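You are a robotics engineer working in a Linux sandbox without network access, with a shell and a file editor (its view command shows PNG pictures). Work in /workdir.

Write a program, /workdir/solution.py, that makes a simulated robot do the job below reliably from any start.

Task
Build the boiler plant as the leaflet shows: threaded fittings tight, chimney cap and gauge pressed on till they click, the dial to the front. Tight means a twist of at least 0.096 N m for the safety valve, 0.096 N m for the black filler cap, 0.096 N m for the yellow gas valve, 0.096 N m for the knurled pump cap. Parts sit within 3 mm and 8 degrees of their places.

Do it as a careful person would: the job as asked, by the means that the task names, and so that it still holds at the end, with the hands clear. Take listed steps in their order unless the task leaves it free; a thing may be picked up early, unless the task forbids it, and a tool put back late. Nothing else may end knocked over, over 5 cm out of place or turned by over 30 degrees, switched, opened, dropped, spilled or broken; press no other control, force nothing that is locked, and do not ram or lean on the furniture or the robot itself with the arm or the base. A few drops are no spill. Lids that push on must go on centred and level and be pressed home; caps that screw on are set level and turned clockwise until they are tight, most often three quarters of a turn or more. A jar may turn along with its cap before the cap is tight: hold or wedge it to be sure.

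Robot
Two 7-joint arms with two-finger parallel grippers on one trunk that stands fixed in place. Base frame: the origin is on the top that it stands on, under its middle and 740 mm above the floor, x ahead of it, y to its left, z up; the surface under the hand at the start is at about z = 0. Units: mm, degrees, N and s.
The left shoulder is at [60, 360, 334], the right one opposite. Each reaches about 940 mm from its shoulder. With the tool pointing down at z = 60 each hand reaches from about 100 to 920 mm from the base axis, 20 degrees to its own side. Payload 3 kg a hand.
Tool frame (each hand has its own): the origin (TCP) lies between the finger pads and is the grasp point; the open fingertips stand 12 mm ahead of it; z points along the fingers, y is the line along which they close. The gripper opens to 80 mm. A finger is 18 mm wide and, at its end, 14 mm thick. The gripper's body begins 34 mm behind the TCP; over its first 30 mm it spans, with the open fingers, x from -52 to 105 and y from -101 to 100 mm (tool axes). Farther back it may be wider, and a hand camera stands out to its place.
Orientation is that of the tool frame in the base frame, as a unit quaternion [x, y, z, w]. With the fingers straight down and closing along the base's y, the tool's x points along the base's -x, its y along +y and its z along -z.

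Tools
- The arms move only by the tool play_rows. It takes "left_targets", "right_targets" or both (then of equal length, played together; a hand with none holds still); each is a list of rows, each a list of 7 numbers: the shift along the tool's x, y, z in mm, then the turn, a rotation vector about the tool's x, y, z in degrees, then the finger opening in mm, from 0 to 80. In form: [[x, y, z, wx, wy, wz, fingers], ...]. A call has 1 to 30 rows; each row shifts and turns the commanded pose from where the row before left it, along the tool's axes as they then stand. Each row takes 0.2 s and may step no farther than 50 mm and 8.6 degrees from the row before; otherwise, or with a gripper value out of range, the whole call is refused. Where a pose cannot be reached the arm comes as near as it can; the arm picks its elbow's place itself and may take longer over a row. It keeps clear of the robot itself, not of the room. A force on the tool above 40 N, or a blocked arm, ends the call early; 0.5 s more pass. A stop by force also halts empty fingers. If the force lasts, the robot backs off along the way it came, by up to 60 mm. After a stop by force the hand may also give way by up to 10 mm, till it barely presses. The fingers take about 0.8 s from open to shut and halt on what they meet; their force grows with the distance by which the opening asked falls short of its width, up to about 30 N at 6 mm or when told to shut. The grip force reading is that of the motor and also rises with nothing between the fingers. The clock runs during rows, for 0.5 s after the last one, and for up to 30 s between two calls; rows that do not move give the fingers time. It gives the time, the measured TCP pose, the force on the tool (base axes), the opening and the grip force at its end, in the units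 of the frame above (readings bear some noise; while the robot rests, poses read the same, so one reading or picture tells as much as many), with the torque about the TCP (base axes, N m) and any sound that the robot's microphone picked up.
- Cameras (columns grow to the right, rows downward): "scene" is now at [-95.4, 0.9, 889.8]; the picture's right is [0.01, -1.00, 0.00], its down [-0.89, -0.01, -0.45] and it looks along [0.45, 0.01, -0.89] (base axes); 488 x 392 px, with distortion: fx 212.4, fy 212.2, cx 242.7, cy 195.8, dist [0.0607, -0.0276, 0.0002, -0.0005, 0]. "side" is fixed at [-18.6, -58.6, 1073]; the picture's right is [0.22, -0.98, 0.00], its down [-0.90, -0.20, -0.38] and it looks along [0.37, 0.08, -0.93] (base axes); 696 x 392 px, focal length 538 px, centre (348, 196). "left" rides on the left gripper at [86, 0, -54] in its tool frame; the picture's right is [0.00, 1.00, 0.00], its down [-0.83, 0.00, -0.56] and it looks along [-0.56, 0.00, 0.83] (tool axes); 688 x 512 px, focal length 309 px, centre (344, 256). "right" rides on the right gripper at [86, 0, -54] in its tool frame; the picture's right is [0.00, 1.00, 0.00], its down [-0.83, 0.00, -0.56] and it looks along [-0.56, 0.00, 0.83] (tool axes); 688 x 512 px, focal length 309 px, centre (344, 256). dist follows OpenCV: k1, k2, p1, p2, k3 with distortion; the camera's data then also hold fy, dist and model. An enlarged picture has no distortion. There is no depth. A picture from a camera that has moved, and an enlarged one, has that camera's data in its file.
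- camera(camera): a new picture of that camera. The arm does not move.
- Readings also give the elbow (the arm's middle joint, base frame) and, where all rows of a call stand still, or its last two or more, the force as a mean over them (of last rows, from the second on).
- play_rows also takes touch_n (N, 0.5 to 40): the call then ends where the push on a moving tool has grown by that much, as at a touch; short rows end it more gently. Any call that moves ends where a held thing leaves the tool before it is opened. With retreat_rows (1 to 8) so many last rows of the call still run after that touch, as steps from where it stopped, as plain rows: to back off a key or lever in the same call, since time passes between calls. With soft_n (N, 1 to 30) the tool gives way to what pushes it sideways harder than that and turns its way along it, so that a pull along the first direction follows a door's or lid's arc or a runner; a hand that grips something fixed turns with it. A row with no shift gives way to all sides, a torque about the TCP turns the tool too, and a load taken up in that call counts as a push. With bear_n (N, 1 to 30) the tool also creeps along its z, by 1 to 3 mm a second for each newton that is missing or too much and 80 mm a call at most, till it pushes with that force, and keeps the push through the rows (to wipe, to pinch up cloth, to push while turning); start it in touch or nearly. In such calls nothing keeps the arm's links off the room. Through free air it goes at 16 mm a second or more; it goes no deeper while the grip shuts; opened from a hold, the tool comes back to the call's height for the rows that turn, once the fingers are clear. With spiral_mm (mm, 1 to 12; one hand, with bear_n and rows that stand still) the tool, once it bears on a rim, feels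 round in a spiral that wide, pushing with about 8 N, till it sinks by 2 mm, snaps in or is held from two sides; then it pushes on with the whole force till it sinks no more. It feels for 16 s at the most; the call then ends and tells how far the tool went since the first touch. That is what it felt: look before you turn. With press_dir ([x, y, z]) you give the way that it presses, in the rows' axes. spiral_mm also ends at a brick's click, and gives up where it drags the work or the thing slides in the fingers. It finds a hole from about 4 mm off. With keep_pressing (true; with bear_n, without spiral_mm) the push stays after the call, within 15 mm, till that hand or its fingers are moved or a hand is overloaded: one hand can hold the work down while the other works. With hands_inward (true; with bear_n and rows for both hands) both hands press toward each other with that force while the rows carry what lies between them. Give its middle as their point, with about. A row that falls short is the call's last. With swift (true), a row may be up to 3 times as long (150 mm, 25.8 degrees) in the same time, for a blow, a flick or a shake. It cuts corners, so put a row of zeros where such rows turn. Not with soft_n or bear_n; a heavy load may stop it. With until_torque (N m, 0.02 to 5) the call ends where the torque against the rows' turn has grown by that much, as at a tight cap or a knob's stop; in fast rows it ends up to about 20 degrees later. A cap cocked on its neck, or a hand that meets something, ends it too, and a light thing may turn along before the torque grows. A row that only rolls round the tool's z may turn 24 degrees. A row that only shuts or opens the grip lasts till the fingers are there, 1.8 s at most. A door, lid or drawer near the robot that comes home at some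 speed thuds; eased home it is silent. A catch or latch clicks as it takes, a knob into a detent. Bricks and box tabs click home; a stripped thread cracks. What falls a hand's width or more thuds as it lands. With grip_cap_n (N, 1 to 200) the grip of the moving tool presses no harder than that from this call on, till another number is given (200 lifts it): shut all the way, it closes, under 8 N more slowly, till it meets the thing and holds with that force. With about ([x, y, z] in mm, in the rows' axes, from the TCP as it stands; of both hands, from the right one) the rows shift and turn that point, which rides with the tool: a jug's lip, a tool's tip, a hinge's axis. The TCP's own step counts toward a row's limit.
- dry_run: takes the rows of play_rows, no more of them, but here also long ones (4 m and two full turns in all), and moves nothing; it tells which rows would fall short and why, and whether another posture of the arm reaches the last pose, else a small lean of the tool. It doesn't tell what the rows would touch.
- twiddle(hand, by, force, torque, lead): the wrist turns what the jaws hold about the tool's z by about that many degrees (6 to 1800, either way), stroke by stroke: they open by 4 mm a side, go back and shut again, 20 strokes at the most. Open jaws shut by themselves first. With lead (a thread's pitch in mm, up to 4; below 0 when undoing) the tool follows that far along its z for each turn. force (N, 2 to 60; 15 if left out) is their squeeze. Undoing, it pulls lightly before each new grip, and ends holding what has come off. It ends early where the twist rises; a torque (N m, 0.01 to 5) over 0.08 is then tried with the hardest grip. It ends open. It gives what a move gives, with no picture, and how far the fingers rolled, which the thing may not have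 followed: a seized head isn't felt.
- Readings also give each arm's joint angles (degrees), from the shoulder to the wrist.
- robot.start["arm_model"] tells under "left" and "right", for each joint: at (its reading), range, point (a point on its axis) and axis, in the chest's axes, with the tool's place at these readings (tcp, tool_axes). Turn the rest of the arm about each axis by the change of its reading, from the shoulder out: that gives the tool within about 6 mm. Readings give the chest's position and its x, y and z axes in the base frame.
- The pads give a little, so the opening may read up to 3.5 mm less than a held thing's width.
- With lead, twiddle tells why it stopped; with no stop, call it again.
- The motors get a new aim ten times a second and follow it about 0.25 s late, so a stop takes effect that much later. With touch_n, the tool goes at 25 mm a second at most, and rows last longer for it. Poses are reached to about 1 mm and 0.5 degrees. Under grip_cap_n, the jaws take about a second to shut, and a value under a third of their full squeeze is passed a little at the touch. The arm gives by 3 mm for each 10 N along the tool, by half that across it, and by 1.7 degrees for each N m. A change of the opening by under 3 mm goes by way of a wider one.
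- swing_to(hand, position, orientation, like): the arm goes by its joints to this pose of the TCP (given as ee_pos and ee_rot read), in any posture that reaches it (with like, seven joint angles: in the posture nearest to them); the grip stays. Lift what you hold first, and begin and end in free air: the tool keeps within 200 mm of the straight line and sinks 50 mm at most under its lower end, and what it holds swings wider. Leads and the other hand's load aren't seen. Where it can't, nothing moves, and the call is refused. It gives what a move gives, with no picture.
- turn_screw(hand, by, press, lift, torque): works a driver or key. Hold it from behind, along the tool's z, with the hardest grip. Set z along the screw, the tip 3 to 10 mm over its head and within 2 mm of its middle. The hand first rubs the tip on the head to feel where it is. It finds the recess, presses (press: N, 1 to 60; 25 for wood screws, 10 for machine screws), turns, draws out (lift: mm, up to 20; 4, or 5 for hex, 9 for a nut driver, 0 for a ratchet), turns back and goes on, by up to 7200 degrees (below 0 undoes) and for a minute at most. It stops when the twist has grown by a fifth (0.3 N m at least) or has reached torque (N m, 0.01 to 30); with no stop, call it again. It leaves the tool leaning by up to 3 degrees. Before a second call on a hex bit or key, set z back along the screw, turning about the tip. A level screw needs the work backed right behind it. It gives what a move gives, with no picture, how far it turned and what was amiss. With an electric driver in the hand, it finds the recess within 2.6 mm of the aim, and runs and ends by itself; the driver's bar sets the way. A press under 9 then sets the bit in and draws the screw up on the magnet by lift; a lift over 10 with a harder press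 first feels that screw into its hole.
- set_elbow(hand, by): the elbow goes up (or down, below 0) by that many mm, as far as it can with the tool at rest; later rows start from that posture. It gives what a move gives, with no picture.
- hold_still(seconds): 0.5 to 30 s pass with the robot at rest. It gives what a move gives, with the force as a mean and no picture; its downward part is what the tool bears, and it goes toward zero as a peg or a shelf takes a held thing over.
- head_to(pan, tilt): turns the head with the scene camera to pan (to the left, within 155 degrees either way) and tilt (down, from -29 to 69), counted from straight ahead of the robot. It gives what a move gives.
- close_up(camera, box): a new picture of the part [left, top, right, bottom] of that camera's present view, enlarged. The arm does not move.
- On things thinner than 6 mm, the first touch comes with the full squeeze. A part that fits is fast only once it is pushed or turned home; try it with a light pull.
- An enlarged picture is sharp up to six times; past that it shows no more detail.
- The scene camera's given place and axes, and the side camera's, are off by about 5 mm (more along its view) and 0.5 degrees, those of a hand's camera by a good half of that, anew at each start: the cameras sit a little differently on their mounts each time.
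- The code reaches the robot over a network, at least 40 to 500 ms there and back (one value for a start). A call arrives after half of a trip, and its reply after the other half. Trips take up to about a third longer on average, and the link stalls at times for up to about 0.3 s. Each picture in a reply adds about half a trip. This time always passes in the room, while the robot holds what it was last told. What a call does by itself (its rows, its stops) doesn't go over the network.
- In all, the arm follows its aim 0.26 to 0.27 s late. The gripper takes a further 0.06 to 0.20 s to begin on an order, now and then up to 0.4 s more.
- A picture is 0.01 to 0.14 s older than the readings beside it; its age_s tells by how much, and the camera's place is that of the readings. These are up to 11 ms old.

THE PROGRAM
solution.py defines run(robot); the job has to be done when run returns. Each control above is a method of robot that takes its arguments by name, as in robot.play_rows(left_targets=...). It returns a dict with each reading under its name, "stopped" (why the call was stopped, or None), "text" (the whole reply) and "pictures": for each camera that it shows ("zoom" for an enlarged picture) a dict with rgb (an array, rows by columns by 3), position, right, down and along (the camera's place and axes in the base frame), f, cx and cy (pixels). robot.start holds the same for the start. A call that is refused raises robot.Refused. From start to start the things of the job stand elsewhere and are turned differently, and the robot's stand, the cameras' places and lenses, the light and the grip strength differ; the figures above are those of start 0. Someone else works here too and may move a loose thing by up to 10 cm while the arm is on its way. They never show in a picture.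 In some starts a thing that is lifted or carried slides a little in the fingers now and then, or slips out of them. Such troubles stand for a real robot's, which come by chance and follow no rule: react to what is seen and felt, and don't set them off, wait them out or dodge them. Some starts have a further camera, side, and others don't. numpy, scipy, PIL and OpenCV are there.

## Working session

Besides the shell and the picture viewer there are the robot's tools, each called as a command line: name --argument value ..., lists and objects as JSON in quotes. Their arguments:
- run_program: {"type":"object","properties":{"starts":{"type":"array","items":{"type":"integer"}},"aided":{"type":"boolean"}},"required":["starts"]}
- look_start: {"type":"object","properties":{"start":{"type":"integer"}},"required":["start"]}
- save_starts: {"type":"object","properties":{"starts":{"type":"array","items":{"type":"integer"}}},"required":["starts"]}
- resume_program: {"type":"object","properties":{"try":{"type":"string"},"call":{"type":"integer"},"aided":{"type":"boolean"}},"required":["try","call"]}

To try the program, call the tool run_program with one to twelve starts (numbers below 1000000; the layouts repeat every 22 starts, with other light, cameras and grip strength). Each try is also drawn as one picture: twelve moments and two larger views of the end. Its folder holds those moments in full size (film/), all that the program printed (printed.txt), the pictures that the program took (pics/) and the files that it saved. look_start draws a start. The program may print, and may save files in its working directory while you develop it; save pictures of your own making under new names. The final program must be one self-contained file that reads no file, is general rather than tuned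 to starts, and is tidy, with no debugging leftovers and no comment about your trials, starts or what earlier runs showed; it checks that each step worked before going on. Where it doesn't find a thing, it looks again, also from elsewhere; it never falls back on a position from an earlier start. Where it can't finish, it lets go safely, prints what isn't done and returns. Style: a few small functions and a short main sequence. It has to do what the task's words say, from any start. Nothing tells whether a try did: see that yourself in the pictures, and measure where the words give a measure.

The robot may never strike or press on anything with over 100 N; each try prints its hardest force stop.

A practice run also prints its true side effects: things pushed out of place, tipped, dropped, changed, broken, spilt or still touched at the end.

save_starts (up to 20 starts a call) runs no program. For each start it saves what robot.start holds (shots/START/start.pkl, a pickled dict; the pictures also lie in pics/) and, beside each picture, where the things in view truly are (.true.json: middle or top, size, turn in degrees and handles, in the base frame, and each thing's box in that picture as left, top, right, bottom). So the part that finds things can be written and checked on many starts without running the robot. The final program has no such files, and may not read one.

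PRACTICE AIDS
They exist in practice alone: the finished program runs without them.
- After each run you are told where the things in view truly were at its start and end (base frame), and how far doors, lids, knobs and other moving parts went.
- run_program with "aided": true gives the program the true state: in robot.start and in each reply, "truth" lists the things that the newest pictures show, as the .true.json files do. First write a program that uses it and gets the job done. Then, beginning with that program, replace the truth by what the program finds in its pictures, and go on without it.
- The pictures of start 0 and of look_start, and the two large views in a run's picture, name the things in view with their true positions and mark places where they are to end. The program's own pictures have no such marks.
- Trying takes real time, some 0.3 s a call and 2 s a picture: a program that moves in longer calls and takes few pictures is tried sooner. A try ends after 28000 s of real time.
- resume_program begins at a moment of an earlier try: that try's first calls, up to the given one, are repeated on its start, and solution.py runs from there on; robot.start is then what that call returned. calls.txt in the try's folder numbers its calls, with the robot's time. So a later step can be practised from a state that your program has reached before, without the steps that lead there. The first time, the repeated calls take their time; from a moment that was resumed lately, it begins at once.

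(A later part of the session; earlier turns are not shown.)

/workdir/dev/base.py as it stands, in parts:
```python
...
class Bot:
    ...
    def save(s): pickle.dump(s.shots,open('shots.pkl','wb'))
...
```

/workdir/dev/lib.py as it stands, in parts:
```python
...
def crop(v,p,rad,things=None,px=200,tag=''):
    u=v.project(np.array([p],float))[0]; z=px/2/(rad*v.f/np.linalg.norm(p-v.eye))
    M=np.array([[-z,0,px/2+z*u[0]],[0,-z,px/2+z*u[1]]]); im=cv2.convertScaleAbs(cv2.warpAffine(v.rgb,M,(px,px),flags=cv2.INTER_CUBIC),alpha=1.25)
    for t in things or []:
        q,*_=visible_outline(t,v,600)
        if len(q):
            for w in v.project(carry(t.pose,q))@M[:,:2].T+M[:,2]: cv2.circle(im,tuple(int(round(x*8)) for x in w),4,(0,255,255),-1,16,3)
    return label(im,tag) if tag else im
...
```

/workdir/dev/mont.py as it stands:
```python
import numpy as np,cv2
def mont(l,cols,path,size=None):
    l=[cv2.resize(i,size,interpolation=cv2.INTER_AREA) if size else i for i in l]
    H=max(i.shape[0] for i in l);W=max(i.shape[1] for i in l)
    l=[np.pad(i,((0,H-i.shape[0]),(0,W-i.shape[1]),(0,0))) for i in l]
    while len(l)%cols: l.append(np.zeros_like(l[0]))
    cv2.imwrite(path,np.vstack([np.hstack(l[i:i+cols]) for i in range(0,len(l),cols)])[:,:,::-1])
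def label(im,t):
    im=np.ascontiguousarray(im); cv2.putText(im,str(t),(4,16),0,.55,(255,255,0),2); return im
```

View /workdir/runs/042_start70/film.png

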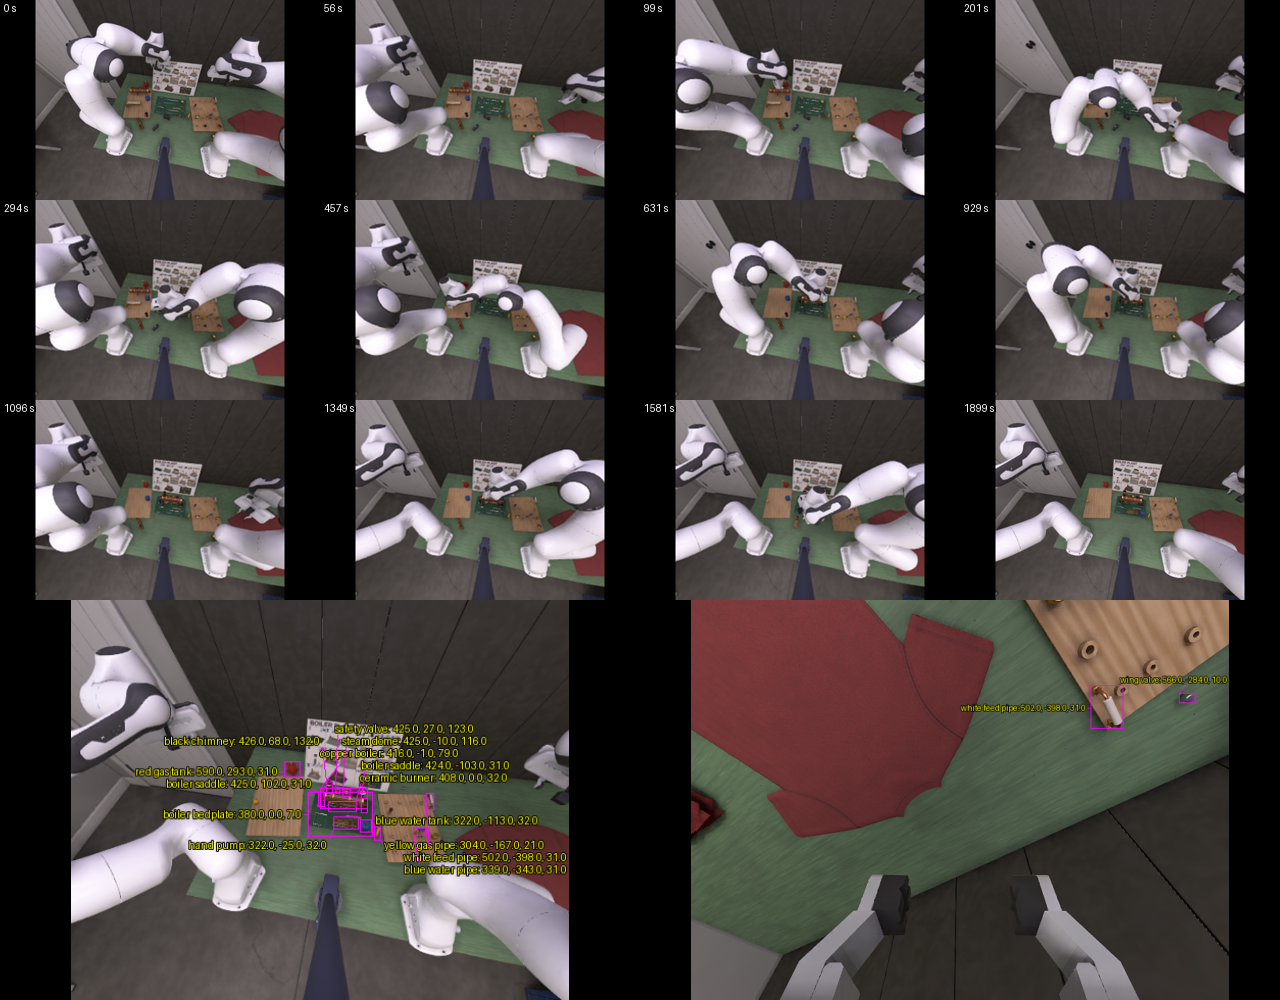

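View /workdir/runs/042_start71/film.png

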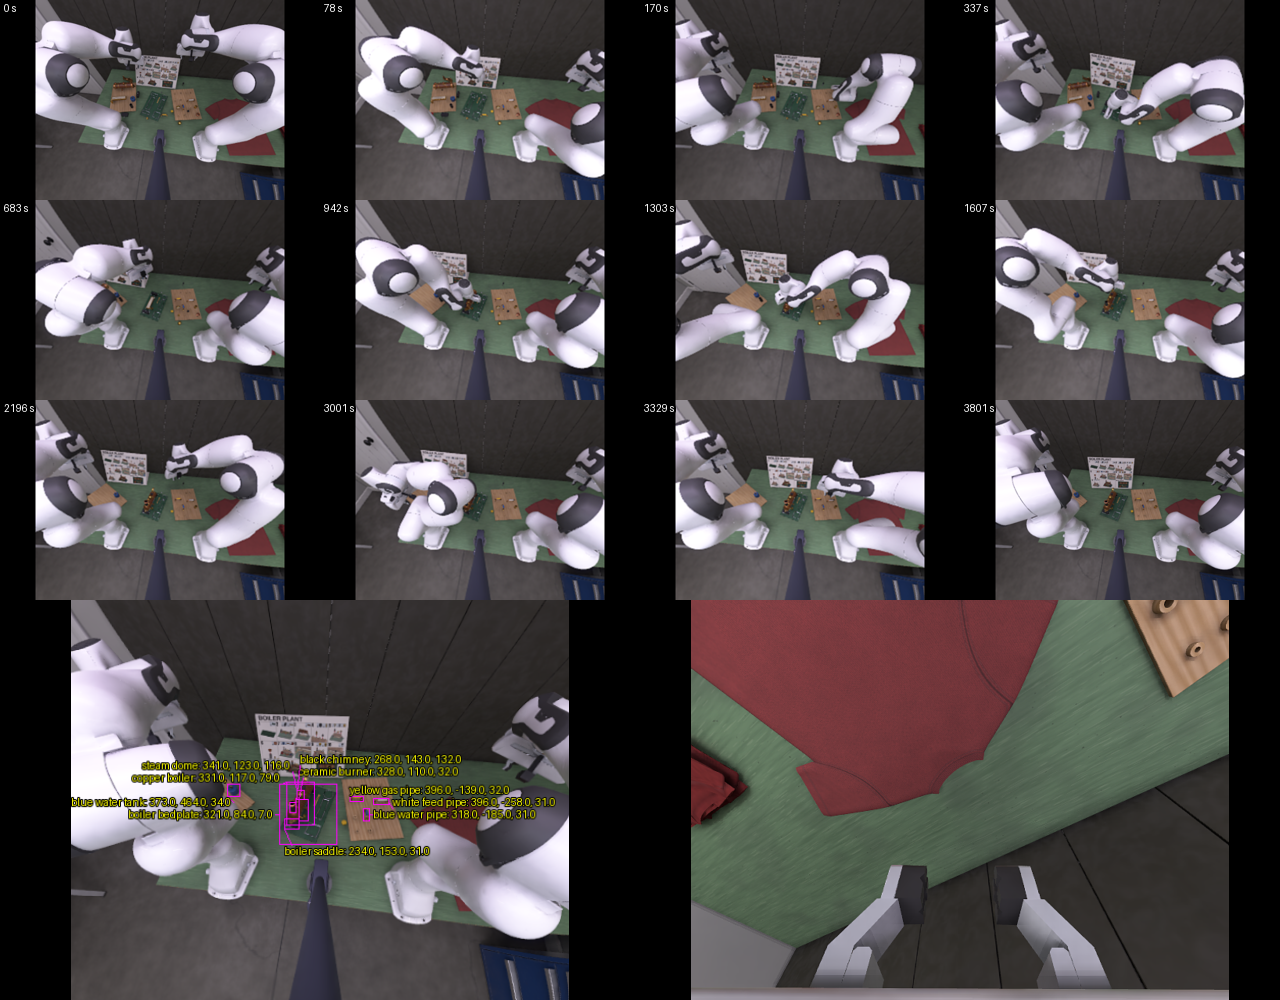

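```bash
cd /workdir && ls runs/042_start71/film runs/042_start70/film; cat dev/lib.py | head -80; cat dev/g1.py; python3 - <<'E'
from PIL import Image
import glob
fs=sorted(glob.glob('runs/042_start71/film/*'))
print(fs)
ims=[Image.open(f) for f in fs]
print([i.size for i in ims])
E
grep -n -v "play_rows$\|dry_run$\|close_up$\|camera$" runs/042_start71/calls.txt | head; cat runs/042_start71/printed.txt
```

```text
runs/042_start70/film:
00_0s.png
01_56s.png
02_99s.png
03_201s.png
04_294s.png
05_457s.png
06_631s.png
07_929s.png
08_1096s.png
09_1349s.png
10_1581s.png
11_1899s.png

runs/042_start71/film:
00_0s.png
01_78s.png
02_170s.png
03_337s.png
04_683s.png
05_942s.png
06_1303s.png
07_1607s.png
08_2196s.png
09_3001s.png
10_3329s.png
11_3801s.png
import glob, sys, pickle, json, time
sys.path.insert(0,'/workdir/dev')
from mont import *
for _f in sorted(glob.glob('/workdir/src/*.py'))+['/workdir/dev/hooks.py']: exec(compile(open(_f).read(),_f,'exec'))
class Fake:
    def __init__(s,n=0): s.start=pickle.load(open(f'/workdir/shots/{n}/start.pkl','rb'))
def boot(n=0):
    r=Fake(n); READINGS.update(r.start); ARMS[:]=[Arm(r,'left'),Arm(r,'right')]; return r
BY={t.name:t for t in FURNITURE+PARTS}
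def load_view(path):
    d=pickle.load(open(path,'rb')); v=View.__new__(View); v.__dict__.update(d); v.rgb=cv2.imdecode(d['png'],1); del v.png
    v.arm=ARMS[d['side']=='right']; return v
def load_views(run): return [load_view(p) for p in sorted(glob.glob(run+'/views/*.pkl'))]
_lv=load_view
def load_view(path):
    v=_lv(path)
    if hasattr(v,'parts'): v.robot_parts=[([PALM,FINGER,WRIST][k],p) for k,p in v.parts]
    else:
        v.robot_parts=[(PALM,v.hand)]+[(FINGER,p) for p in v.hand@finger_poses(v.opening)]
        v.arm_balls=np.concatenate([v.beside,POST_BALLS])
    return v
TRUE={'boiler bedplate':PLATE,'ceramic burner':BURNER,'copper boiler':BOILER,'steam dome':DOME,'black chimney':CHIMNEY,'red gas tank':GAS,'blue water tank':WATER,'hand pump':PUMP,'wing valve':WING,'pump ram':RAM,'yellow gas pipe':GAS_PIPE,'white feed pipe':FEED_PIPE,'blue water pipe':WATER_PIPE,'safety valve':SAFETY,'black filler cap':FILLER,'boiler saddle':LEFT_SADDLE}
def truth(n):
    out={}
    for f in glob.glob(f'/workdir/shots/{n%22}/pics/*.true.json'):
        for t in json.load(open(f))['things']:
            if t['name'] not in TRUE: continue
            th=TRUE[t['name']]
            if th is LEFT_SADDLE and th in out and out[th]['centre']!=t['centre']: th=RIGHT_SADDLE
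            out[th]=t
    return out
def true_pose(th,t): return frame(t['centre'])@turn('z',t['yaw'])@frame(-th.shape.middle)
def reset():
    BENCH[:]=[[70,-680],[725,760]]
    for t in FURNITURE+PARTS: t.pose=None
    for a in ARMS: a.mount=HERE
def draw(v,things=None,k=1):
    im=cv2.resize(v.rgb,None,fx=k,fy=k,interpolation=cv2.INTER_CUBIC) if k!=1 else v.rgb.copy()
    for t in things or standing():
        p,*_=visible_outline(t,v,2000)
        for u in (v.project(carry(t.pose,p))+.5)*k-.5: cv2.circle(im,tuple(int(round(x*8)) for x in u),4,(0,255,255),-1,16,3)
    return im
def crop(v,p,rad,things=None,px=200,tag=''):
    u=v.project(np.array([p],float))[0]; z=px/2/(rad*v.f/np.linalg.norm(p-v.eye))
    M=np.array([[-z,0,px/2+z*u[0]],[0,-z,px/2+z*u[1]]]); im=cv2.convertScaleAbs(cv2.warpAffine(v.rgb,M,(px,px),flags=cv2.INTER_CUBIC),alpha=1.25)
    for t in things or []:
        q,*_=visible_outline(t,v,600)
        if len(q):
            for w in v.project(carry(t.pose,q))@M[:,:2].T+M[:,2]: cv2.circle(im,tuple(int(round(x*8)) for x in w),4,(0,255,255),-1,16,3)
    return label(im,tag) if tag else im
RUNS={0:'013_start0',2:'013_start2',**{n:f'014_start{n}' for n in (1,3,4,5,6,7,8,9,10,15,18,19)}}
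def gainmap(v,m):
    g=GAINS[m][v.colours].reshape(v.rgb.shape[:2]); im=np.stack([np.clip(-g,0,1)*160,np.clip(g,0,1)*255,(v.colours.reshape(g.shape)>=COVERED*HUE_COUNT.prod())*120],-1)
    return (im*.75+v.rgb*.25).astype('u1')
# kinematic rehearsal of the build on surveyed layouts
exec(open('/workdir/dev/lib.py').read())
boot(0); QUIET=True
LOG=[]
def look_at(*a,**k): return []
def check_plant(): pass
def checkpoint(p): pass
def sits(part,views): return all(h is PLATE or h.built for h in part.hosts) and apart(frame(part.pose[:3,3]),frame(part.place[:3,3]))[0]<6 and part.pose[2,2]>.99
def show(g,part):
    W=g.pose; T=part.pose@W; kind='T' if not g.goal.hosts else 'H' if g.goal.hosts==[RACK] else ''
    return '%s%s:%.0f%s'%(part.name.replace(' ','_'),kind and '>'+kind,g.cost,g.arm.side[0])
def move(part,views,choose_grasp,whim):
    g=None
    for more in range(0,8,3):
        g=choose_grasp(part,whim+more//3)
        break
    if not g: LOG.append('NOGRASP-'+part.name.replace(' ','_')); return None
    if g.cost>10 or g.goal.hosts!=part.hosts: LOG.append(show(g,part))
    tw,_=stance(g.arm,part,inv(g.pose),g.width,g.goal,Relief([part]))
    part.pose=g.goal.pose()@tw
    part.fast=part.finish=='click' and g.goal.hosts==part.hosts
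    MOVES[0]+=1
    return g
def tighten(part,views,whim):
    g=turning_grasp(part,whim)
    if not g: LOG.append('NOTURN-'+part.name); raise Trouble('x')
    LOG.append('(%s %d/%.0f)'%(part.name[:3],g.stroke,g.cost)); part.fast=True; part.pose=part.place
for n in map(int,sys.argv[1:]):
    load_state(f'data/state{n}.pkl'); LOG.clear(); MOVES=[0]; t=time.process_time()
    try: build()
    except Trouble as e: LOG.append('FAILED '+str(e))
    out=[k+('x%d'%len(list(g)) if 0 else '') for k,g in itertools.groupby(LOG)]
    print(n,'moves',MOVES[0],'cpu %.0f'%(time.process_time()-t),' '.join(out),flush=True)
['runs/042_start71/film/00_0s.png', 'runs/042_start71/film/01_78s.png', 'runs/042_start71/film/02_170s.png', 'runs/042_start71/film/03_337s.png', 'runs/042_start71/film/04_683s.png', 'runs/042_start71/film/05_942s.png', 'runs/042_start71/film/06_1303s.png', 'runs/042_start71/film/07_1607s.png', 'runs/042_start71/film/08_2196s.png', 'runs/042_start71/film/09_3001s.png', 'runs/042_start71/film/10_3329s.png', 'runs/042_start71/film/11_3801s.png']
[(640, 400), (640, 400), (640, 400), (640, 400), (640, 400), (640, 400), (640, 400), (640, 400), (640, 400), (640, 400), (640, 400), (640, 400)]
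Stopped: the pump could not be fitted
Not done: pump, water tank, gas tank, wing valve, pump cap, gas valve, pump ram, yellow pipe, white pipe, blue pipe
```

```bash
cd /workdir && sed -n 860,1265p solution.py
```

```text
def look_at(point, radius, without, count=2):
    """Enlarged pictures of a point from several sides."""
    views = []
    for _ in range(count):
        views += close_look(point, radius, [view.eye for view in views], without)
    return views


# ---------------------------------------------------------------- fitting outlines to the pictures' edges

def in_sight(view, points, things):
    """Which points show in a picture, with neither these things nor the robot in front of them."""
    uv, eye = view.project(points), view.eye
    shown = (uv > 3).all(1) & (uv < np.array(view.rgb.shape[1::-1]) - 4).all(1)
    rays, bodies = unit(points - eye), view.robot_parts + [(thing.shape, thing.pose) for thing in things]
    for shape, pose in bodies:
        toward = carry(pose, [shape.middle])[0] - eye
        near = shown & (np.linalg.norm(np.cross(rays, toward), axis=1) < shape.radius)
        if near.any():
            back = inv(pose)
            shown[near] = ~hidden(carry(back, points[near]), carry(back, [eye])[0], shape.quads)
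    toward = view.arm_balls[:, :3] - eye
    along = np.clip(rays @ toward.T, 0, np.linalg.norm(points - eye, axis=1)[:, None])
    return shown & (np.linalg.norm(rays[:, None] * along[..., None] - toward, axis=2) > view.arm_balls[:, 3]).all(1)


def visible_outline(thing, view, most=400):
    """Points of a thing's outline that show in a picture, the directions across them (own axes), and weights."""
    points, across, contour = thing.shape.outline(carry(inv(thing.pose), [view.eye])[0])
    uv = view.project(carry(thing.pose, points))
    keep = np.nonzero((uv > 3).all(1) & (uv < view.rgb.shape[1::-1]).all(1))[0]
    every = len(keep) // most + 1
    keep = keep[::every]
    keep = keep[in_sight(view, carry(thing.pose, points[keep]), standing())]
    return points[keep], across[keep], np.where(contour[keep], 0.1, 0.06), every


def edge_peaks(view, points, across, reach):
    """For each outline point, the offsets (mm) and strengths of the picture's four best edges along it."""
    pixel = np.linalg.norm(points.mean(0) - view.eye) / view.f
    step = max(0.8 * pixel, reach / 20)
    count = max(np.ceil(reach / step), 2)
    t = np.arange(-count - 3, count + 4) * step
    sideways = np.cross(across, unit(points - view.eye)) * max(1.5 * pixel, 0.3)
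    grid = (points[:, None] + sideways[:, None] * np.c_[[-1, 0, 1]])[:, :, None] + across[:, None, None] * t[:, None]
    uv = view.project(grid.reshape(len(points), -1, 3).astype("f4"))
    tone = cv2.remap(view.rgb, uv, None, cv2.INTER_LINEAR, borderMode=cv2.BORDER_REPLICATE).astype("f4")
    tone = (tone / (tone.mean(1, keepdims=True) + 25)).reshape(len(points), 3, len(t), 3)
    tone = (tone[:, :, :-2] + 2 * tone[:, :, 1:-1] + tone[:, :, 2:]) / 4
    line = tone.mean(1)
    slope = np.linalg.norm(line[:, 2:] - line[:, :-2], axis=2)
    skew = np.linalg.norm(tone[:, 2, 2:-2] - tone[:, 0, 2:-2], axis=2) * step / np.linalg.norm(sideways[0])
    left, mid, right = slope[:, :-2], slope[:, 1:-1], slope[:, 2:]
    clear = np.maximum(mid - 1.2 * skew - 0.02, 0)
    strength = clear / (clear + 0.12) * (mid > left) * (mid >= right)
    offset = t[3:-3] + step * np.clip(0.5 * (right - left) / (2 * mid - left - right + 1e-6), -0.5, 0.5)
    best = np.argsort(-strength, axis=1)[:, :4]
    return np.take_along_axis(offset, best, 1), np.take_along_axis(strength, best, 1), np.full(len(points), pixel)


def settle_edges(rates, offsets, strengths, pixels, weights, stiffness, slack, reach):
    """The parameter step that moves the outline points onto edges, trusting ever nearer ones."""
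    step = np.zeros(rates.shape[1])
    for width in np.geomspace(reach / 2, reach / 6, 8):
        width = np.hypot(width, 0.5 * pixels)[:, None]
        like = strengths * np.exp(-0.5 * ((offsets - (rates @ step)[:, None]) / width) ** 2)
        share = like / (like.sum(1, keepdims=True) + 0.25) * weights[:, None] / width ** 2
        normal = rates.T @ (rates * share.sum(1)[:, None]) + stiffness
        step = np.linalg.solve(normal, rates.T @ (share * offsets).sum(1) + stiffness @ slack)
    return step, like.max(1)


def play(across, up, tilt, yaw, axes=HERE):
    """The stiffness of a pose that is trusted to so many mm and degrees along and about these axes."""
    both = np.kron(np.eye(2), axes[:3, :3])
    return both @ np.diag(1 / np.r_[np.broadcast_to(across, 2), up, np.broadcast_to(tilt, 2), yaw] ** 2) @ both.T


FLAT, LOOSE, FIXED = play(20, 0.02, 0.01, 10), play(8, 4, 10, 15), play(2e-4, 2e-4, 1e-4, 1e-4)


def fit_outlines(stiffness, views, reaches, mounts=FIXED, most=400):
    """Moves things, each as freely as its stiffness allows, till their outlines lie on the pictures' edges.

    Each picture may shift a little, and the cameras' mounts move too if their stiffness is given.
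    Returns for each thing how well its outline is borne out (0 to 1) and how many of its points showed.
    """
    things = list(stiffness)
    blocks = [*stiffness.values(), mounts, mounts] + [np.eye(3) / 0.3 ** 2] * len(views)
    moved, first = np.zeros(sum(map(len, blocks))), np.cumsum([0] + [len(b) for b in blocks])
    for view in views:
        view.offset = np.zeros(3)
    for number, reach in enumerate(reaches):
        if number < 2:
            outlines = [(i, j, *visible_outline(thing, view, most)) for i, thing in enumerate(things)
                        for j, view in enumerate(views)]
        rows, middles = [], [thing.middle for thing in things]
        for i, j, points, across, weights, every in (o for o in outlines if len(o[2]) > 3):
            view, pose = views[j], things[i].pose
            points, across = carry(pose, points), across @ pose[:3, :3].T
            rates, lens = np.zeros((len(points), len(moved)), "f4"), view.pose[:3, :3]
            mount, own = first[len(things) + ARMS.index(view.arm)], first[len(things) + 2 + j]
            rates[:, first[i]:first[i] + 6] = np.c_[across, np.radians(np.cross(points - middles[i], across))]
            rates[:, mount:mount + 6] = -np.c_[across @ lens, np.radians(np.cross(points - view.eye, across)) @ lens]
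            rates[:, own:own + 3] = -across
            owner = np.tile([i, every], (len(points), 1))
            rows.append((rates, *edge_peaks(view, points, across, reach), weights, owner))
        if not rows:
            return dict.fromkeys(things, (0, 0))
        *data, owner = map(np.concatenate, zip(*rows))
        step, like = settle_edges(*data, block_diag(*blocks), -moved, reach)
        moved += step
        steps = np.split(step, first[1:-1])
        for thing, middle, part in zip(things, middles, steps):
            thing.pose = nudge(thing.pose, part, middle)
        for arm, part in zip(ARMS, steps[len(things):]):
            arm.mount = arm.mount @ frame(part[:3]) @ spin(part[3:])
        for view, part in zip(views, steps[len(things) + 2:]):
            view.offset = view.offset + part
    borne, length = (np.bincount(owner[:, 0], w * owner[:, 1], len(things)) for w in (like, 1))
    return dict(zip(things, zip(borne / (length + 5), length)))


# ---------------------------------------------------------------- finding things by their colours

# Each material as a mixture. A term holds its share, then the means and the spreads of
# log(red / green), log(blue / green) and log(green), in hundredths, with the table's green made TABLE_GREEN.
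TABLE_GREEN = np.array([80, 96, 82])
PALETTE = {
    GREEN: [(95, -17, -14, 469, 4, 4, 17), (5, -17, -14, 430, 5, 5, 30), (30, 62, 6, 410, 4, 3, 13)],
    ENAMEL: [(5, -25, -14, 388, 9, 9, 28), (61, -35, -14, 440, 6, 4, 15), (34, -19, -5, 454, 5, 5, 19)],
    WOOD: [(3, 19, -21, 400, 7, 5, 28), (10, 21, -18, 449, 4, 5, 27), (87, 19, -17, 482, 4, 4, 17)],
    BRASS: [(55, 22, -67, 423, 14, 15, 23), (8, -2, -40, 423, 7, 10, 27), (28, 18, -48, 478, 6, 12, 34),
            (9, 8, -25, 540, 4, 13, 15)],
    COPPER: [(5, 59, -65, 362, 7, 14, 25), (34, 48, -50, 403, 7, 9, 20), (33, 36, -36, 419, 10, 8, 20),
             (23, 33, -28, 467, 6, 6, 30), (5, 20, -15, 535, 8, 8, 15)],
    LAGGING: [(78, 42, -26, 402, 6, 8, 29), (22, 30, -8, 444, 6, 8, 17)],
    BLACK: [(29, 10, -6, 354, 7, 7, 18), (30, -8, -7, 345, 7, 7, 30), (10, 19, -13, 355, 6, 8, 30),
            (31, 2, 9, 413, 4, 5, 30)],
    STEEL: [(25, 0, 6, 457, 5, 6, 28), (25, 1, 6, 521, 4, 6, 25), (25, -14, -10, 415, 7, 5, 25),
            (25, 22, -16, 425, 6, 5, 25)],
    RED: [(65, 87, -9, 351, 13, 7, 28), (25, 67, 3, 425, 12, 5, 23), (10, 40, 5, 460, 12, 6, 25)],
    BLUE: [(46, -22, 28, 391, 15, 11, 34), (31, -35, 49, 428, 7, 6, 20), (22, -20, 41, 460, 5, 5, 18)],
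    YELLOW: [(15, 23, -75, 430, 9, 23, 17), (55, 24, -87, 481, 4, 13, 22), (30, 18, -55, 502, 5, 11, 16)],
    WHITE: [(30, 0, -2, 480, 7, 6, 20), (70, 4, 0, 516, 4, 5, 16)],
    PAPER: [(100, 3, 2, 500, 6, 6, 30)],
}
HUE_LOW, HUE_STEP, HUE_COUNT = np.array([-60, -120, 260]), np.array([4, 4, 14]), np.array([45, 48, 22])
ON_TABLE, ON_PLATE, ON_BOARD, ON_ANY, COVERED = range(5)
UNSEEN = COVERED * HUE_COUNT.prod()
SIDES = spin([(0, 0, 0), (180, 0, 0), (0, 90, 0), (90, 0, 0), (0, -90, 0), (-90, 0, 0)])


def gain_table():
    """For each material, background and colour: from 1 where the colour speaks for the material to -1 against."""
    hues = HUE_LOW + (np.indices(HUE_COUNT).reshape(3, -1).T + 0.5) * HUE_STEP
    like = np.array([sum(t[0] * np.exp(-0.5 * (((hues - t[1:4]) / t[4:]) ** 2).sum(1)) / np.prod(t[4:])
                         for t in PALETTE[m]) for m in range(len(PALETTE))])
    ground = np.stack([*like[:3], like[:3].max(0)])
    gains = np.zeros((len(like), 5, len(hues)), "f4")
    for m, own in enumerate(like):
        rival = 0.3 * np.delete(like, [GREEN, ENAMEL, WOOD, PAPER, m], 0).max(0)
        blame = 0 if m in (ENAMEL, WOOD, PAPER) else 0.5
        gains[m, :4] = (own - ground - blame * rival) / (own + ground + rival + 1e-4)
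    gains[STEEL] = gains[STEEL].clip(-0.15)
    return gains.reshape(len(like), -1)


GAINS = gain_table()


def bench_grid(spacing, low=BENCH[0], high=BENCH[1], z=0):
    x, y = np.meshgrid(*(np.arange(a, b, spacing) for a, b in zip(low, high)), indexing="ij")
    return np.stack([x, y, np.full(x.shape, z)], -1).astype("f4")


def pixels(view, points):
    """Each point's pixel, by its number; what falls outside goes to the picture's rim."""
    u, v = np.moveaxis(view.project(points) + np.float32(0.5), -1, 0)
    high, wide = view.rgb.shape[:2]
    return v.clip(0, high - 1).astype(np.int32) * wide + u.clip(0, wide - 1).astype(np.int32)


def balance_colours(views):
    """Sets each camera's colour gains so that the table has its usual green."""
    for arm in ARMS:
        rgb = np.concatenate([v.rgb.reshape(-1, 3)[pixels(v, bench_grid(15)).ravel()] for v in views if v.arm is arm])
        red, green, blue = rgb.T.astype(float)
        greenish = (green > 1.02 * red) & (green > 1.05 * blue) & (green < 1.4 * red)
        arm.gains = TABLE_GREEN / np.median(rgb[greenish], axis=0)


def find_bench(views):
    """Draws in the far and the side edges of the region searched to those of the green table."""
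    grid = bench_grid(5)
    colours = np.array([view.colours[pixels(view, grid)] for view in views])
    seen = colours < HUE_COUNT.prod()
    green = (GAINS[GREEN, colours + seen * ON_BOARD * HUE_COUNT.prod()] > 0.95).sum(0) > 0.5 * seen.sum(0)
    for axis in (0, 1):
        on = np.moveaxis(grid, axis, 0)[green.mean(1 - axis) > 0.12, 0, axis]
        BENCH[:, axis] = on[0], on[-1] - 5


def cover(view, bodies, balls=()):
    """Takes the pixels that these bodies and balls fill out of a picture's colours."""
    mask = np.zeros(view.rgb.shape[:2], np.uint8)
    for shape, pose in bodies:
        quads = shape.quads[(shape.materials != WOOD) & (shape.materials != ENAMEL)]
        for quad in view.project(carry(pose, quads)).clip(-2e4, 2e4).round().astype(np.int32):
            cv2.fillConvexPoly(mask, quad, 1)
    for ball in balls:
        rim = ball[:3] + ball[3] * SIGHTS
        if carry(inv(view.pose), rim)[:, 2].min() > 10:
            cv2.fillConvexPoly(mask, cv2.convexHull(view.project(rim).clip(-2e4, 2e4).astype(np.int32)), 1)
    size = 2 * int(1.2 + view.f / 350) + 1
    view.colours[cv2.dilate(mask, np.ones((size, size), np.uint8)).ravel() > 0] = UNSEEN


def read_colours(view, known):
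    """Notes each pixel's colour and background, leaving out the robot, the known things and the room beyond."""
    tone = np.log(np.minimum(view.rgb * view.arm.gains.astype("f4"), 255) + 12) * 100
    hue = np.stack([tone[..., 0] - tone[..., 1], tone[..., 2] - tone[..., 1], tone[..., 1]])
    bins = [((h - low) / step).astype(np.int32) for h, low, step in zip(hue, HUE_LOW.tolist(), HUE_STEP.tolist())]
    corner = BENCH[0] - [120, 0]
    plan = np.full((BENCH[1] - corner)[::-1], ON_TABLE, np.uint8)
    for margin in (7, -7):
        for thing, ground in ((BOARD, ON_BOARD), (RACK, ON_BOARD), (PLATE, ON_PLATE)):
            if thing in known:
                box = (thing.shape.corners.max(0) + margin) * [(1, 1, 0), (-1, 1, 0), (-1, -1, 0), (1, -1, 0)]
                cv2.fillConvexPoly(plan, (carry(thing.pose, box)[:, :2] - corner).astype(np.int32),
                                   ON_ANY if margin > 0 else ground)
    lens = np.array([[view.f, 0, view.centre[0]], [0, view.f, view.centre[1]], [0, 0, 1]])
    ground = cv2.warpPerspective(plan, lens @ (inv(view.pose) @ shift(*corner, 6))[:3, [0, 1, 3]],
                                 view.rgb.shape[1::-1], flags=cv2.INTER_NEAREST, borderValue=COVERED)
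    ground[[0, -1]] = ground[:, [0, -1]] = COVERED
    view.colours = np.ravel_multi_index([ground, *bins], [COVERED + 1, *HUE_COUNT], "clip").astype(np.int32).ravel()
    cover(view, view.robot_parts + [(thing.shape, thing.pose) for thing in known], view.arm_balls)


def best_views(point, views, count=7):
    """The pictures that show the surroundings of a point best."""
    around = (point + 15 * spread(12)).astype("f4")
    worth = [np.mean(v.colours[pixels(v, around)] < UNSEEN) ** 2 * v.f / np.linalg.norm(point - v.eye) for v in views]
    return [views[k] for k in np.argsort(worth)[::-1][:count] if worth[k] > 0.2 * max(worth)]


def explained(thing, poses, views, every=1):
    """How much of a picture (square mm, on average) each pose of a thing accounts for by its colours."""
    points, materials, shown = thing.shape.dabs
    points, materials, shown = points[::every], materials[::every], shown[:, ::every]
    moved, back, total = carry(poses.astype("f4"), points), inv(poses), np.zeros(len(poses))
    for view in views:
        sight = np.argmax((carry(back, [view.eye])[:, 0] - thing.shape.middle) @ SIGHTS.T, axis=1)
        total += (GAINS[materials, view.colours[pixels(view, moved)]] * shown[sight]).sum(1)
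    return total * every / max(len(views), 1)


def improve(thing, poses, views, spreads, rounds=9):
    """Each of these poses moved, by trial, to where the thing accounts for more; and for how much it does."""
    chance, weights = np.random.default_rng(0), np.log(11 / np.arange(1, 11))
    for size in np.geomspace(1, 0.15, rounds):
        steps = chance.normal(size=(len(poses), 25, 6)) * spreads * size
        steps, middles = np.concatenate([steps, -steps], 1), carry(poses, [thing.shape.middle])
        tried = nudge(poses.repeat(50, 0), steps.reshape(-1, 6), middles[:, 0].repeat(50, 0))
        best = np.argsort(-explained(thing, tried, views, 2).reshape(-1, 50), axis=1)[:, :10, None]
        poses = nudge(poses, weights @ np.take_along_axis(steps, best, 1) / weights.sum(), middles[:, 0])
    return poses, explained(thing, poses, views)


def likely_spots(part, views, low, high, count):
    """The spots between two corners where the pictures agree best on a part's main colours."""
    gain = (0.5 * GAINS[part.shape.shares > 0.2].max(0) + GAINS[part.shape.shares.argmax()].clip(-0.25)).clip(-0.4)
    spacing = 3 + part.shape.radius / 15
    grid = np.stack([bench_grid(spacing, np.maximum(low, BENCH[0] + 25), np.minimum(high, BENCH[1] - 30), z)
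                     for z in np.linspace(6, 1.8 * part.shape.middle[2] + 6, 4)])
    colours = np.array([view.colours[pixels(view, grid)] for view in views])
    votes = gain[colours].sum(0) / ((colours < UNSEEN).sum(0) + 0.15 * len(views))
    blur = np.sqrt(part.shape.area) / 5 / spacing
    votes, spots = np.max([cv2.GaussianBlur(layer, (0, 0), blur) for layer in votes], axis=0), []
    votes -= cv2.GaussianBlur(votes, (0, 0), 6 * blur).clip(0)
    along, behind, _ = np.moveaxis(carry(inv(LEAFLET.pose), grid[1]), 2, 0)
    votes[(post_room(grid[1][:, :, None]) < 0) | (abs(along) < 220) & (behind > -70)] = -1
    for _ in range(count):
        spots.append(grid[1].reshape(-1, 3)[votes.argmax()])
        votes[np.linalg.norm(grid[1] - spots[-1], axis=2) < 10 + 0.6 * part.shape.radius] = -1
    return spots


def same_pose(thing, A, B):
    """How far (mm) the thing's corners lie from one pose to the other, allowing for its symmetry."""
    points = thing.shape.corners[::len(thing.shape.corners) // 40 + 1]
    return np.linalg.norm(carry(A @ thing.twins, points) - carry(B, points), axis=2).max(1).min()


def distinct(thing, poses, amounts, count):
    """The best few of these poses that differ from each other and account for nearly as much as the best."""
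    kept = []
    for k in np.argsort(-amounts)[:6 * count]:
        if len(kept) < count and amounts[k] >= amounts.max() - 0.4 * abs(amounts.max()) and all(
                same_pose(thing, poses[k], pose) > 0.5 * thing.shape.radius for pose in kept):
            kept.append(poses[k])
    return np.array(kept)


def resting_poses(part, spot, views, reach, count):
    """The best few ways in which a part may stand or lie near a spot, improved by trial, and their amounts."""
    steps = frame(list(itertools.product((-reach, 0, reach), (-reach, 0, reach), (0, 9))))
    poses = []
    for k, side in enumerate(SIDES[:{1: 6, 2: 4}.get(len(part.twins), 3)] @ frame(-part.shape.heart)):
        headings = turn("z", range(0, 360 // len(part.twins) if k < 2 else 360, 15))
        poses.append(shift(*spot[:2], -carry(side, part.shape.corners)[:, 2].min()) @ headings @ side)
    poses = steps @ np.concatenate(poses)[:, None]
    amounts = explained(part, poses.reshape(-1, 4, 4), views[:5], 4).reshape(len(poses), -1)
    starts = distinct(part, poses[np.arange(len(poses)), amounts.argmax(1)], amounts.max(1), count)
    return improve(part, starts, views, np.repeat([2 + part.shape.radius / 15, 4 + part.shape.radius / 5], 3))


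def best_guess(part, views, low, high, effort):
    """The pose between two corners in which a part accounts for most, that amount, and the pictures used."""
    found = []
    for spot in likely_spots(part, views, low, high, 4 * effort):
        near = best_views(spot, views)
        poses, amounts = resting_poses(part, spot, near, 2 + effort * part.shape.radius / 10, 1 + effort)
        found += [(poses[k], amounts[k], near) for k in np.argsort(-amounts)[:effort]]
    worth = np.array([amount * min(len(near) / 4, 1) for _, amount, near in found]) / part.shape.area
    close = np.nonzero(worth > worth.max() - 0.3 * effort)[0]
    for k in close if len(close) > 1 else []:
        part.pose = found[k][0]
        worth[k] += 1.5 * effort * fit_outlines({part: LOOSE}, found[k][2], (4, 2), most=160)[part][0]
    part.pose = None
    return found[worth.argmax()]


def choose(thing, poses, views, reaches=(4, 2.5, 1.5), stiffness=LOOSE):
    """Gives a thing the pose, grown from one of these, that edges and colours bear out best; returns how well."""
    top = thing.shape.corners[thing.shape.corners[:, 2] > thing.shape.corners[:, 2].max() - 0.5]
    stands_on_head = np.ptp(top[:, :2], axis=0).min() > 0.5 * top[0, 2]
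    results = []
    for thing.pose in poses:
        edges, length = fit_outlines({thing: stiffness}, views, reaches, most=160)[thing]
        colours = explained(thing, thing.pose[None], views)[0] / thing.shape.area
        odd = np.interp(thing.pose[2, 2], [-0.8, -0.4, 0.6, 0.9], [0.03 if stands_on_head else 0.2, 0.02, 0.02, 0])
        results.append((edges, length, colours, odd, thing.pose))
    usual = np.mean([result[1] for result in results]) + 1
    edges, _, colours, _, thing.pose = max(results, key=lambda r: (r[0] - 0.15) * r[1] / usual + 0.5 * r[2] - r[3])
    return edges, colours


def flat_pose(thing, views, away_from=None):
    """The pose, flat on the table, in which a big thing accounts for most in all the pictures."""
    spots = bench_grid(55, BENCH[0] + 90, BENCH[1] - 60).reshape(-1, 3)
    if away_from is not None:
        spots = spots[np.linalg.norm(spots - away_from, axis=1) > 260]
    poses = (frame(spots)[:, None] @ turn("z", range(0, 360, 20))).reshape(-1, 4, 4)
    poses = poses[np.argsort(-explained(thing, poses, views, 8))[:8]]
    poses, amounts = improve(thing, poses, views, [25, 25, 0, 0, 0, 10], 12)
    return poses[amounts.argmax()]


def find_plate(views):
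    for view in views:
        read_colours(view, [BOARD, RACK])
    return choose(PLATE, flat_pose(PLATE, views) @ turn("z", [0, 180]), views, (10, 5, 2.5), FLAT)


def find_furniture(views):
    """Finds the boards, the leaflet and the bedplate, and by them how the cameras sit on their mounts."""
    balance_colours(views)
    for view in views:
        read_colours(view, [])
    find_bench(views)
    for view in views:
        read_colours(view, [])
    LEAFLET.pose, BOARD.pose = flat_pose(LEAFLET, views), flat_pose(BOARD, views)
    RACK.pose = flat_pose(BOARD, views, BOARD.middle)
    fit_outlines(dict.fromkeys([BOARD, RACK], FLAT), views, [30, 16, 8, 4], play(3, 3, 0.3, 0.3), 200)
    results, boards = [], [BOARD.pose, RACK.pose]
    for k, flip in itertools.product((0, 1), (0, 180)):
        BOARD.pose, RACK.pose = boards[1 - k], boards[k] @ turn("z", flip)
        results.append((fit_outlines({RACK: FLAT}, views, [5, 3])[RACK][0], BOARD.pose, RACK.pose))
    _, BOARD.pose, RACK.pose = max(results, key=lambda result: result[0])
    find_plate(views)
    return fit_outlines(dict.fromkeys(FURNITURE, FLAT), views, [25, 12, 6, 3])


def settle_on(part, pose, views):
    """Tries all the ways in which a part may rest where this pose has it; tells whether the best is borne out."""
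    poses, amounts = resting_poses(part, carry(pose, [part.shape.heart])[0], views, 2, 10)
    edges, colours = choose(part, [pose, *distinct(part, poses, amounts, 7)], views)
    return edges > 0.26 and colours > 0.04 and edges + colours > 0.42


def find_parts(parts, views, low=BENCH[0], high=BENCH[1]):
    """Finds parts in the pictures; tells whether all are sure. What accounts for most takes its pixels first."""
    sure = []
    for part in parts:
        part.pose = None
    for view in views:
        read_colours(view, standing())
    for effort in (1, 2, 3):
        guesses = {part: (None, 1.3 * part.shape.area, []) for part in parts if part.pose is None}
        while guesses:
            part = max(guesses, key=lambda each: guesses[each][1])
            pose, amount, near = guesses.pop(part)
```

```bash
cd /workdir && export OMP_NUM_THREADS=1 OPENBLAS_NUM_THREADS=1; cat dev/hooks.py | head -70; python3 - <<'E'
from PIL import Image, ImageDraw
import glob
fs=sorted(glob.glob('runs/042_start71/film/*'))
W=Image.new('RGB',(1600,1200))
for i,f in enumerate(fs):
    im=Image.open(f).crop((150,80,400,280)).resize((400,400*200//250),Image.LANCZOS)
    ImageDraw.Draw(im).text((3,3),f[-12:],fill='yellow')
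    W.paste(im,(i%4*400,i//4*320))
W.crop((0,0,1600,960)).save('tmp/f71.png')
E
ls runs/042_start71/pics | grep -c png; ls runs/042_start71/pics | grep "left.png\|right.png" | tr '\n' ' '; cat runs/042_start71/pics/$(ls runs/042_start71/pics | grep zoom.json | head -1)
```

```text
# dev hooks
import resource as _resource, time as _time, pickle as _pickle, os as _os
np.set_printoptions(suppress=True, linewidth=200, precision=2)
_SEEN = Counter(); _T0 = _time.time(); _LOG = []; _COUNT = [0]; QUIET = False


def note(*words):
    text = " ".join(("%.2f" % w) if isinstance(w, (float, np.floating)) else str(w) for w in words)
    if _os.path.basename(_os.getcwd()) == "workdir":
        if not QUIET: print(text)
        return
    with open("log.txt", "a") as f:
        f.write("[%4d cpu%4d t%6.1f] %s\n" % (_time.time() - _T0, _time.process_time(), READINGS.get("time", 0), text))


def keep_view(view):
    _os.makedirs("views", exist_ok=True)
    view.number = _COUNT[0]; _COUNT[0] += 1
    d = {k: v for k, v in view.__dict__.items() if k not in ("arm", "rgb", "robot_parts", "colours")}
    d["parts"] = [([PALM, FINGER, WRIST].index(s), p) for s, p in view.robot_parts]
    d.update(side=view.arm.side, png=cv2.imencode(".png", view.rgb, [cv2.IMWRITE_PNG_COMPRESSION, 1])[1], mount=view.arm.mount,
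             world={t.name: t.pose for t in FURNITURE + PARTS}, load=[(a.side, a.load and a.load.name, a.hold, a.pose) for a in ARMS])
    _pickle.dump(d, open("views/%04d.pkl" % view.number, "wb"))
    note("view", view.number, view.arm.side, "f", int(view.f), view.eye)


def save_state(path):
    _pickle.dump(dict(poses={t.name: t.pose for t in FURNITURE + PARTS}, built=[t.name for t in PARTS if t.built], fast=[t.name for t in PARTS if t.fast], mounts=[a.mount for a in ARMS],
                      gains=[a.gains for a in ARMS], bench=BENCH.copy()), open(path, "wb"))


def load_state(path):
    d = _pickle.load(open(path, "rb"))
    for t in FURNITURE + PARTS:
        t.pose, t.built, t.fast = d["poses"].get(t.name), t.name in d["built"], t.name in d.get("fast", [])
    for a, m, g in zip(ARMS, d["mounts"], d["gains"]):
        a.mount, a.gains = m, g
    BENCH[:] = d["bench"]


class Counted:
    def __init__(self, robot):
        self.robot, self.start, self.count, self.Refused = robot, robot.start, 0, robot.Refused

    def __getattr__(self, name):
        def call(**kw):
            self.count += 1
            return getattr(self.robot, name)(**kw)
        return call


def off(part, pose):
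    """Error of a part against a pose, for the log."""
    d = inv(pose) @ part.pose
    return "d%s tilt %.1f yaw %.1f" % (d[:3, 3].round(2), angle(d[:3, 2], UP), rotvec(d)[2])


def note_play(arm, rows, options):
    extra = [l for l in READINGS["text"].splitlines() if not l.startswith(("time", "left_", "right_", "chest", "head", "stopped", "left joints", "right joints"))]
    text = " ".join([READINGS["stopped"] or ""] + extra)
    for a, b in (("(the readings are from after the stop)", ""), ("the commanded pose is now the measured one", ""), ("the commanded pose now lies on the row's line, as far along as the tool got", ""), ("the force on the tool changed by as much as was asked", "touch"), ("stopped in ", ""), (" (left hand)", ""), (" (right hand)", "")):
        text = text.replace(a, b)
    note("  play", arm.side[0], len(rows), options or "", arm.pose[:3, 3], "F", arm.reads("wrist_force"), "T", arm.reads("torque"), "w", arm.reads("opening"), text)


def note_dry(arm, reply, last, rows, pull):
    if "short" in reply:
        note("DRY", arm.side, rows, pull, last[:3, 3].round(), reply[reply.index("("):][:150].replace("the arm would ", "").replace("short by ", ""))
634
000_left.png 000_right.png 006_left.png 010_left.png 013_left.png 019_right.png 023_right.png 026_right.png 030_right.png 033_right.png 037_right.png 040_right.png 044_right.png 047_right.png 051_right.png 055_right.png 062_left.png 065_left.png 069_left.png 072_left.png 076_left.png 079_left.png 083_left.png 086_left.png 1000_left.png 1004_left.png 1007_left.png 1010_left.png 1013_left.png 1016_left.png 1019_left.png 1022_left.png 1027_right.png 1030_right.png 1033_right.png 1036_right.png 1039_right.png 1042_right.png 1045_right.png 1048_right.png 1054_left.png 1057_left.png 1060_left.png 1063_left.png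 1066_left.png 1069_left.png 1072_left.png 1075_left.png 1088_left.png 1091_left.png 1095_left.png 1098_left.png 1103_right.png 1107_right.png 1110_right.png 1113_right.png 1116_right.png 1119_right.png 1122_right.png 1125_right.png 1128_right.png 1131_right.png 1134_right.png 1137_right.png 1140_right.png 1146_left.png 1149_left.png 1152_left.png 1155_left.png 1158_left.png 1161_left.png 1164_left.png 1167_left.png 1182_left.png 1185_left.png 1188_left.png 1191_left.png 1194_left.png 1197_left.png 1200_left.png 1203_left.png 1206_left.png 1211_right.png 1214_right.png 1217_right.png 1220_right.png 1223_right.png 1226_right.png 1229_right.png 1232_right.png 1238_left.png 1241_left.png 1244_left.png 1247_left.png 1250_left.png 1253_left.png 1256_left.png 1259_left.png 1268_left.png 1271_left.png 1274_left.png 1277_left.png 1280_left.png 1283_left.png 1286_left.png 1289_left.png 1292_left.png 1297_right.png 1300_right.png 1303_right.png 1306_right.png 1309_right.png 1313_right.png 1316_right.png 1319_right.png 1324_left.png 1327_left.png 1330_left.png 1333_left.png 1336_left.png 1339_left.png 1342_left.png 1345_left.png 1354_left.png 1357_left.png 1361_left.png 1364_left.png 1367_left.png 1370_left.png 1373_left.png 1376_left.png 1380_left.png 1386_right.png 1389_right.png 1392_right.png 1395_right.png 1398_right.png 1401_right.png 1404_right.png 1407_right.png 1412_left.png 1415_left.png 1418_left.png 1421_left.png 1424_left.png 1427_left.png 1430_left.png 1433_left.png 1442_left.png 1445_left.png 1448_left.png 1451_left.png 1454_left.png 1457_left.png 1460_left.png 1463_left.png 1467_left.png 1472_right.png 1475_right.png 1478_right.png 1481_right.png 1484_right.png 1487_right.png 1490_right.png 1493_right.png 1498_left.png 1501_left.png 1504_left.png 1507_left.png 1510_left.png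 1513_left.png 1516_left.png 1519_left.png 1528_left.png 1531_left.png 1534_left.png 1537_left.png 1540_left.png 1543_left.png 1546_left.png 1550_left.png 1553_left.png 1558_right.png 1561_right.png 1564_right.png 1567_right.png 1570_right.png 1573_right.png 1576_right.png 1579_right.png 1584_left.png 1587_left.png 1590_left.png 1593_left.png 1596_left.png 1599_left.png 1602_left.png 1605_left.png 1614_left.png 1617_left.png 1621_left.png 1624_left.png 1627_left.png 1630_left.png 1635_left.png 1638_left.png 1641_left.png 1646_right.png 1649_right.png 1652_right.png 1655_right.png 1658_right.png 1661_right.png 1664_right.png 1667_right.png 1672_left.png 1675_left.png 1678_left.png 1681_left.png 1684_left.png 1687_left.png 1690_left.png 1693_left.png 1702_left.png 1705_left.png 1708_left.png 1711_left.png 1714_left.png 1717_left.png 1721_left.png 1724_left.png 1727_left.png 1732_right.png 1735_right.png 1738_right.png 1741_right.png 1744_right.png 1747_right.png 1750_right.png 1753_right.png 1758_left.png 1761_left.png 1764_left.png 1767_left.png 1770_left.png 1773_left.png 1776_left.png 1779_left.png 1788_left.png 1791_left.png 1795_left.png 1798_left.png 1801_left.png 1804_left.png 1807_left.png 1810_left.png 1815_left.png 1820_right.png 1823_right.png 1826_right.png 1829_right.png 1832_right.png 1835_right.png 1838_right.png 1841_right.png 1846_left.png 1849_left.png 1852_left.png 1855_left.png 1858_left.png 1861_left.png 1864_left.png 1867_left.png 1876_left.png 1879_left.png 1883_left.png 1886_left.png 1889_left.png 1892_left.png 1895_left.png 1898_left.png 1901_left.png 1907_right.png 1910_right.png 1913_right.png 1916_right.png 1919_right.png 1922_right.png 1925_right.png 1928_right.png 1933_left.png 1936_left.png 1939_left.png 1942_left.png 1945_left.png 1948_left.png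 1951_left.png 1954_left.png 1963_left.png 1966_left.png 1970_left.png 1973_left.png 1976_left.png 1979_left.png 1983_left.png 1986_left.png 1989_left.png 1994_right.png 1997_right.png 2000_right.png 2003_right.png 2006_right.png 2009_right.png 2012_right.png 2016_right.png 2021_left.png 2024_left.png 2027_left.png 2030_left.png 2033_left.png 2036_left.png 2039_left.png 2042_left.png 2051_left.png 2054_left.png 2058_left.png 2061_left.png 2064_left.png 2067_left.png 2070_left.png 2073_left.png 2076_left.png 2082_right.png 2085_right.png 2088_right.png 2091_right.png 2094_right.png 2097_right.png 2100_right.png 2103_right.png 2108_left.png 2111_left.png 2114_left.png 2117_left.png 2120_left.png 2123_left.png 2126_left.png 2130_left.png 2139_left.png 2142_left.png 2145_left.png 2148_left.png 2151_left.png 2154_left.png 2157_left.png 2160_left.png 2163_left.png 2168_right.png 2171_right.png 2174_right.png 2177_right.png 2180_right.png 2183_right.png 2186_right.png 2189_right.png 2194_left.png 2197_left.png 2200_left.png 2203_left.png 2206_left.png 2209_left.png 2212_left.png 2215_left.png 2224_left.png 2227_left.png 2231_left.png 2234_left.png 2238_left.png 2241_left.png 2244_left.png 2247_left.png 2250_left.png 2255_right.png 2258_right.png 2261_right.png 2264_right.png 2267_right.png 2270_right.png 2273_right.png 2276_right.png 2281_left.png 2284_left.png 2287_left.png 2290_left.png 2293_left.png 2296_left.png 2299_left.png 2302_left.png 260_left.png 263_left.png 267_left.png 270_left.png 273_left.png 276_left.png 279_left.png 282_left.png 287_left.png 292_right.png 295_right.png 298_right.png 302_right.png 305_right.png 308_right.png 311_right.png 314_right.png 320_left.png 323_left.png 326_left.png 329_left.png 332_left.png 335_left.png 338_left.png 341_left.png 433_left.png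 436_left.png 440_left.png 448_left.png 451_left.png 454_left.png 457_left.png 460_left.png 463_left.png 468_right.png 471_right.png 474_right.png 478_right.png 481_right.png 484_right.png 487_right.png 490_right.png 496_left.png 501_left.png 504_left.png 508_left.png 511_left.png 514_left.png 517_left.png 520_left.png 530_left.png 533_left.png 537_left.png 540_left.png 543_left.png 546_left.png 549_left.png 552_left.png 556_left.png 575_left.png 578_left.png 582_left.png 586_left.png 589_left.png 592_left.png 595_left.png 598_left.png 601_left.png 997_left.png {"position": [416.3, 338.6, 153.3], "right": [-0.0013, -1.0, 0.0053], "down": [-0.4391, 0.0054, 0.8984], "along": [-0.8984, -0.0012, -0.4391], "f": 1215.7, "cx": 342.0, "cy": 370.0, "age_s": 0.041}
```

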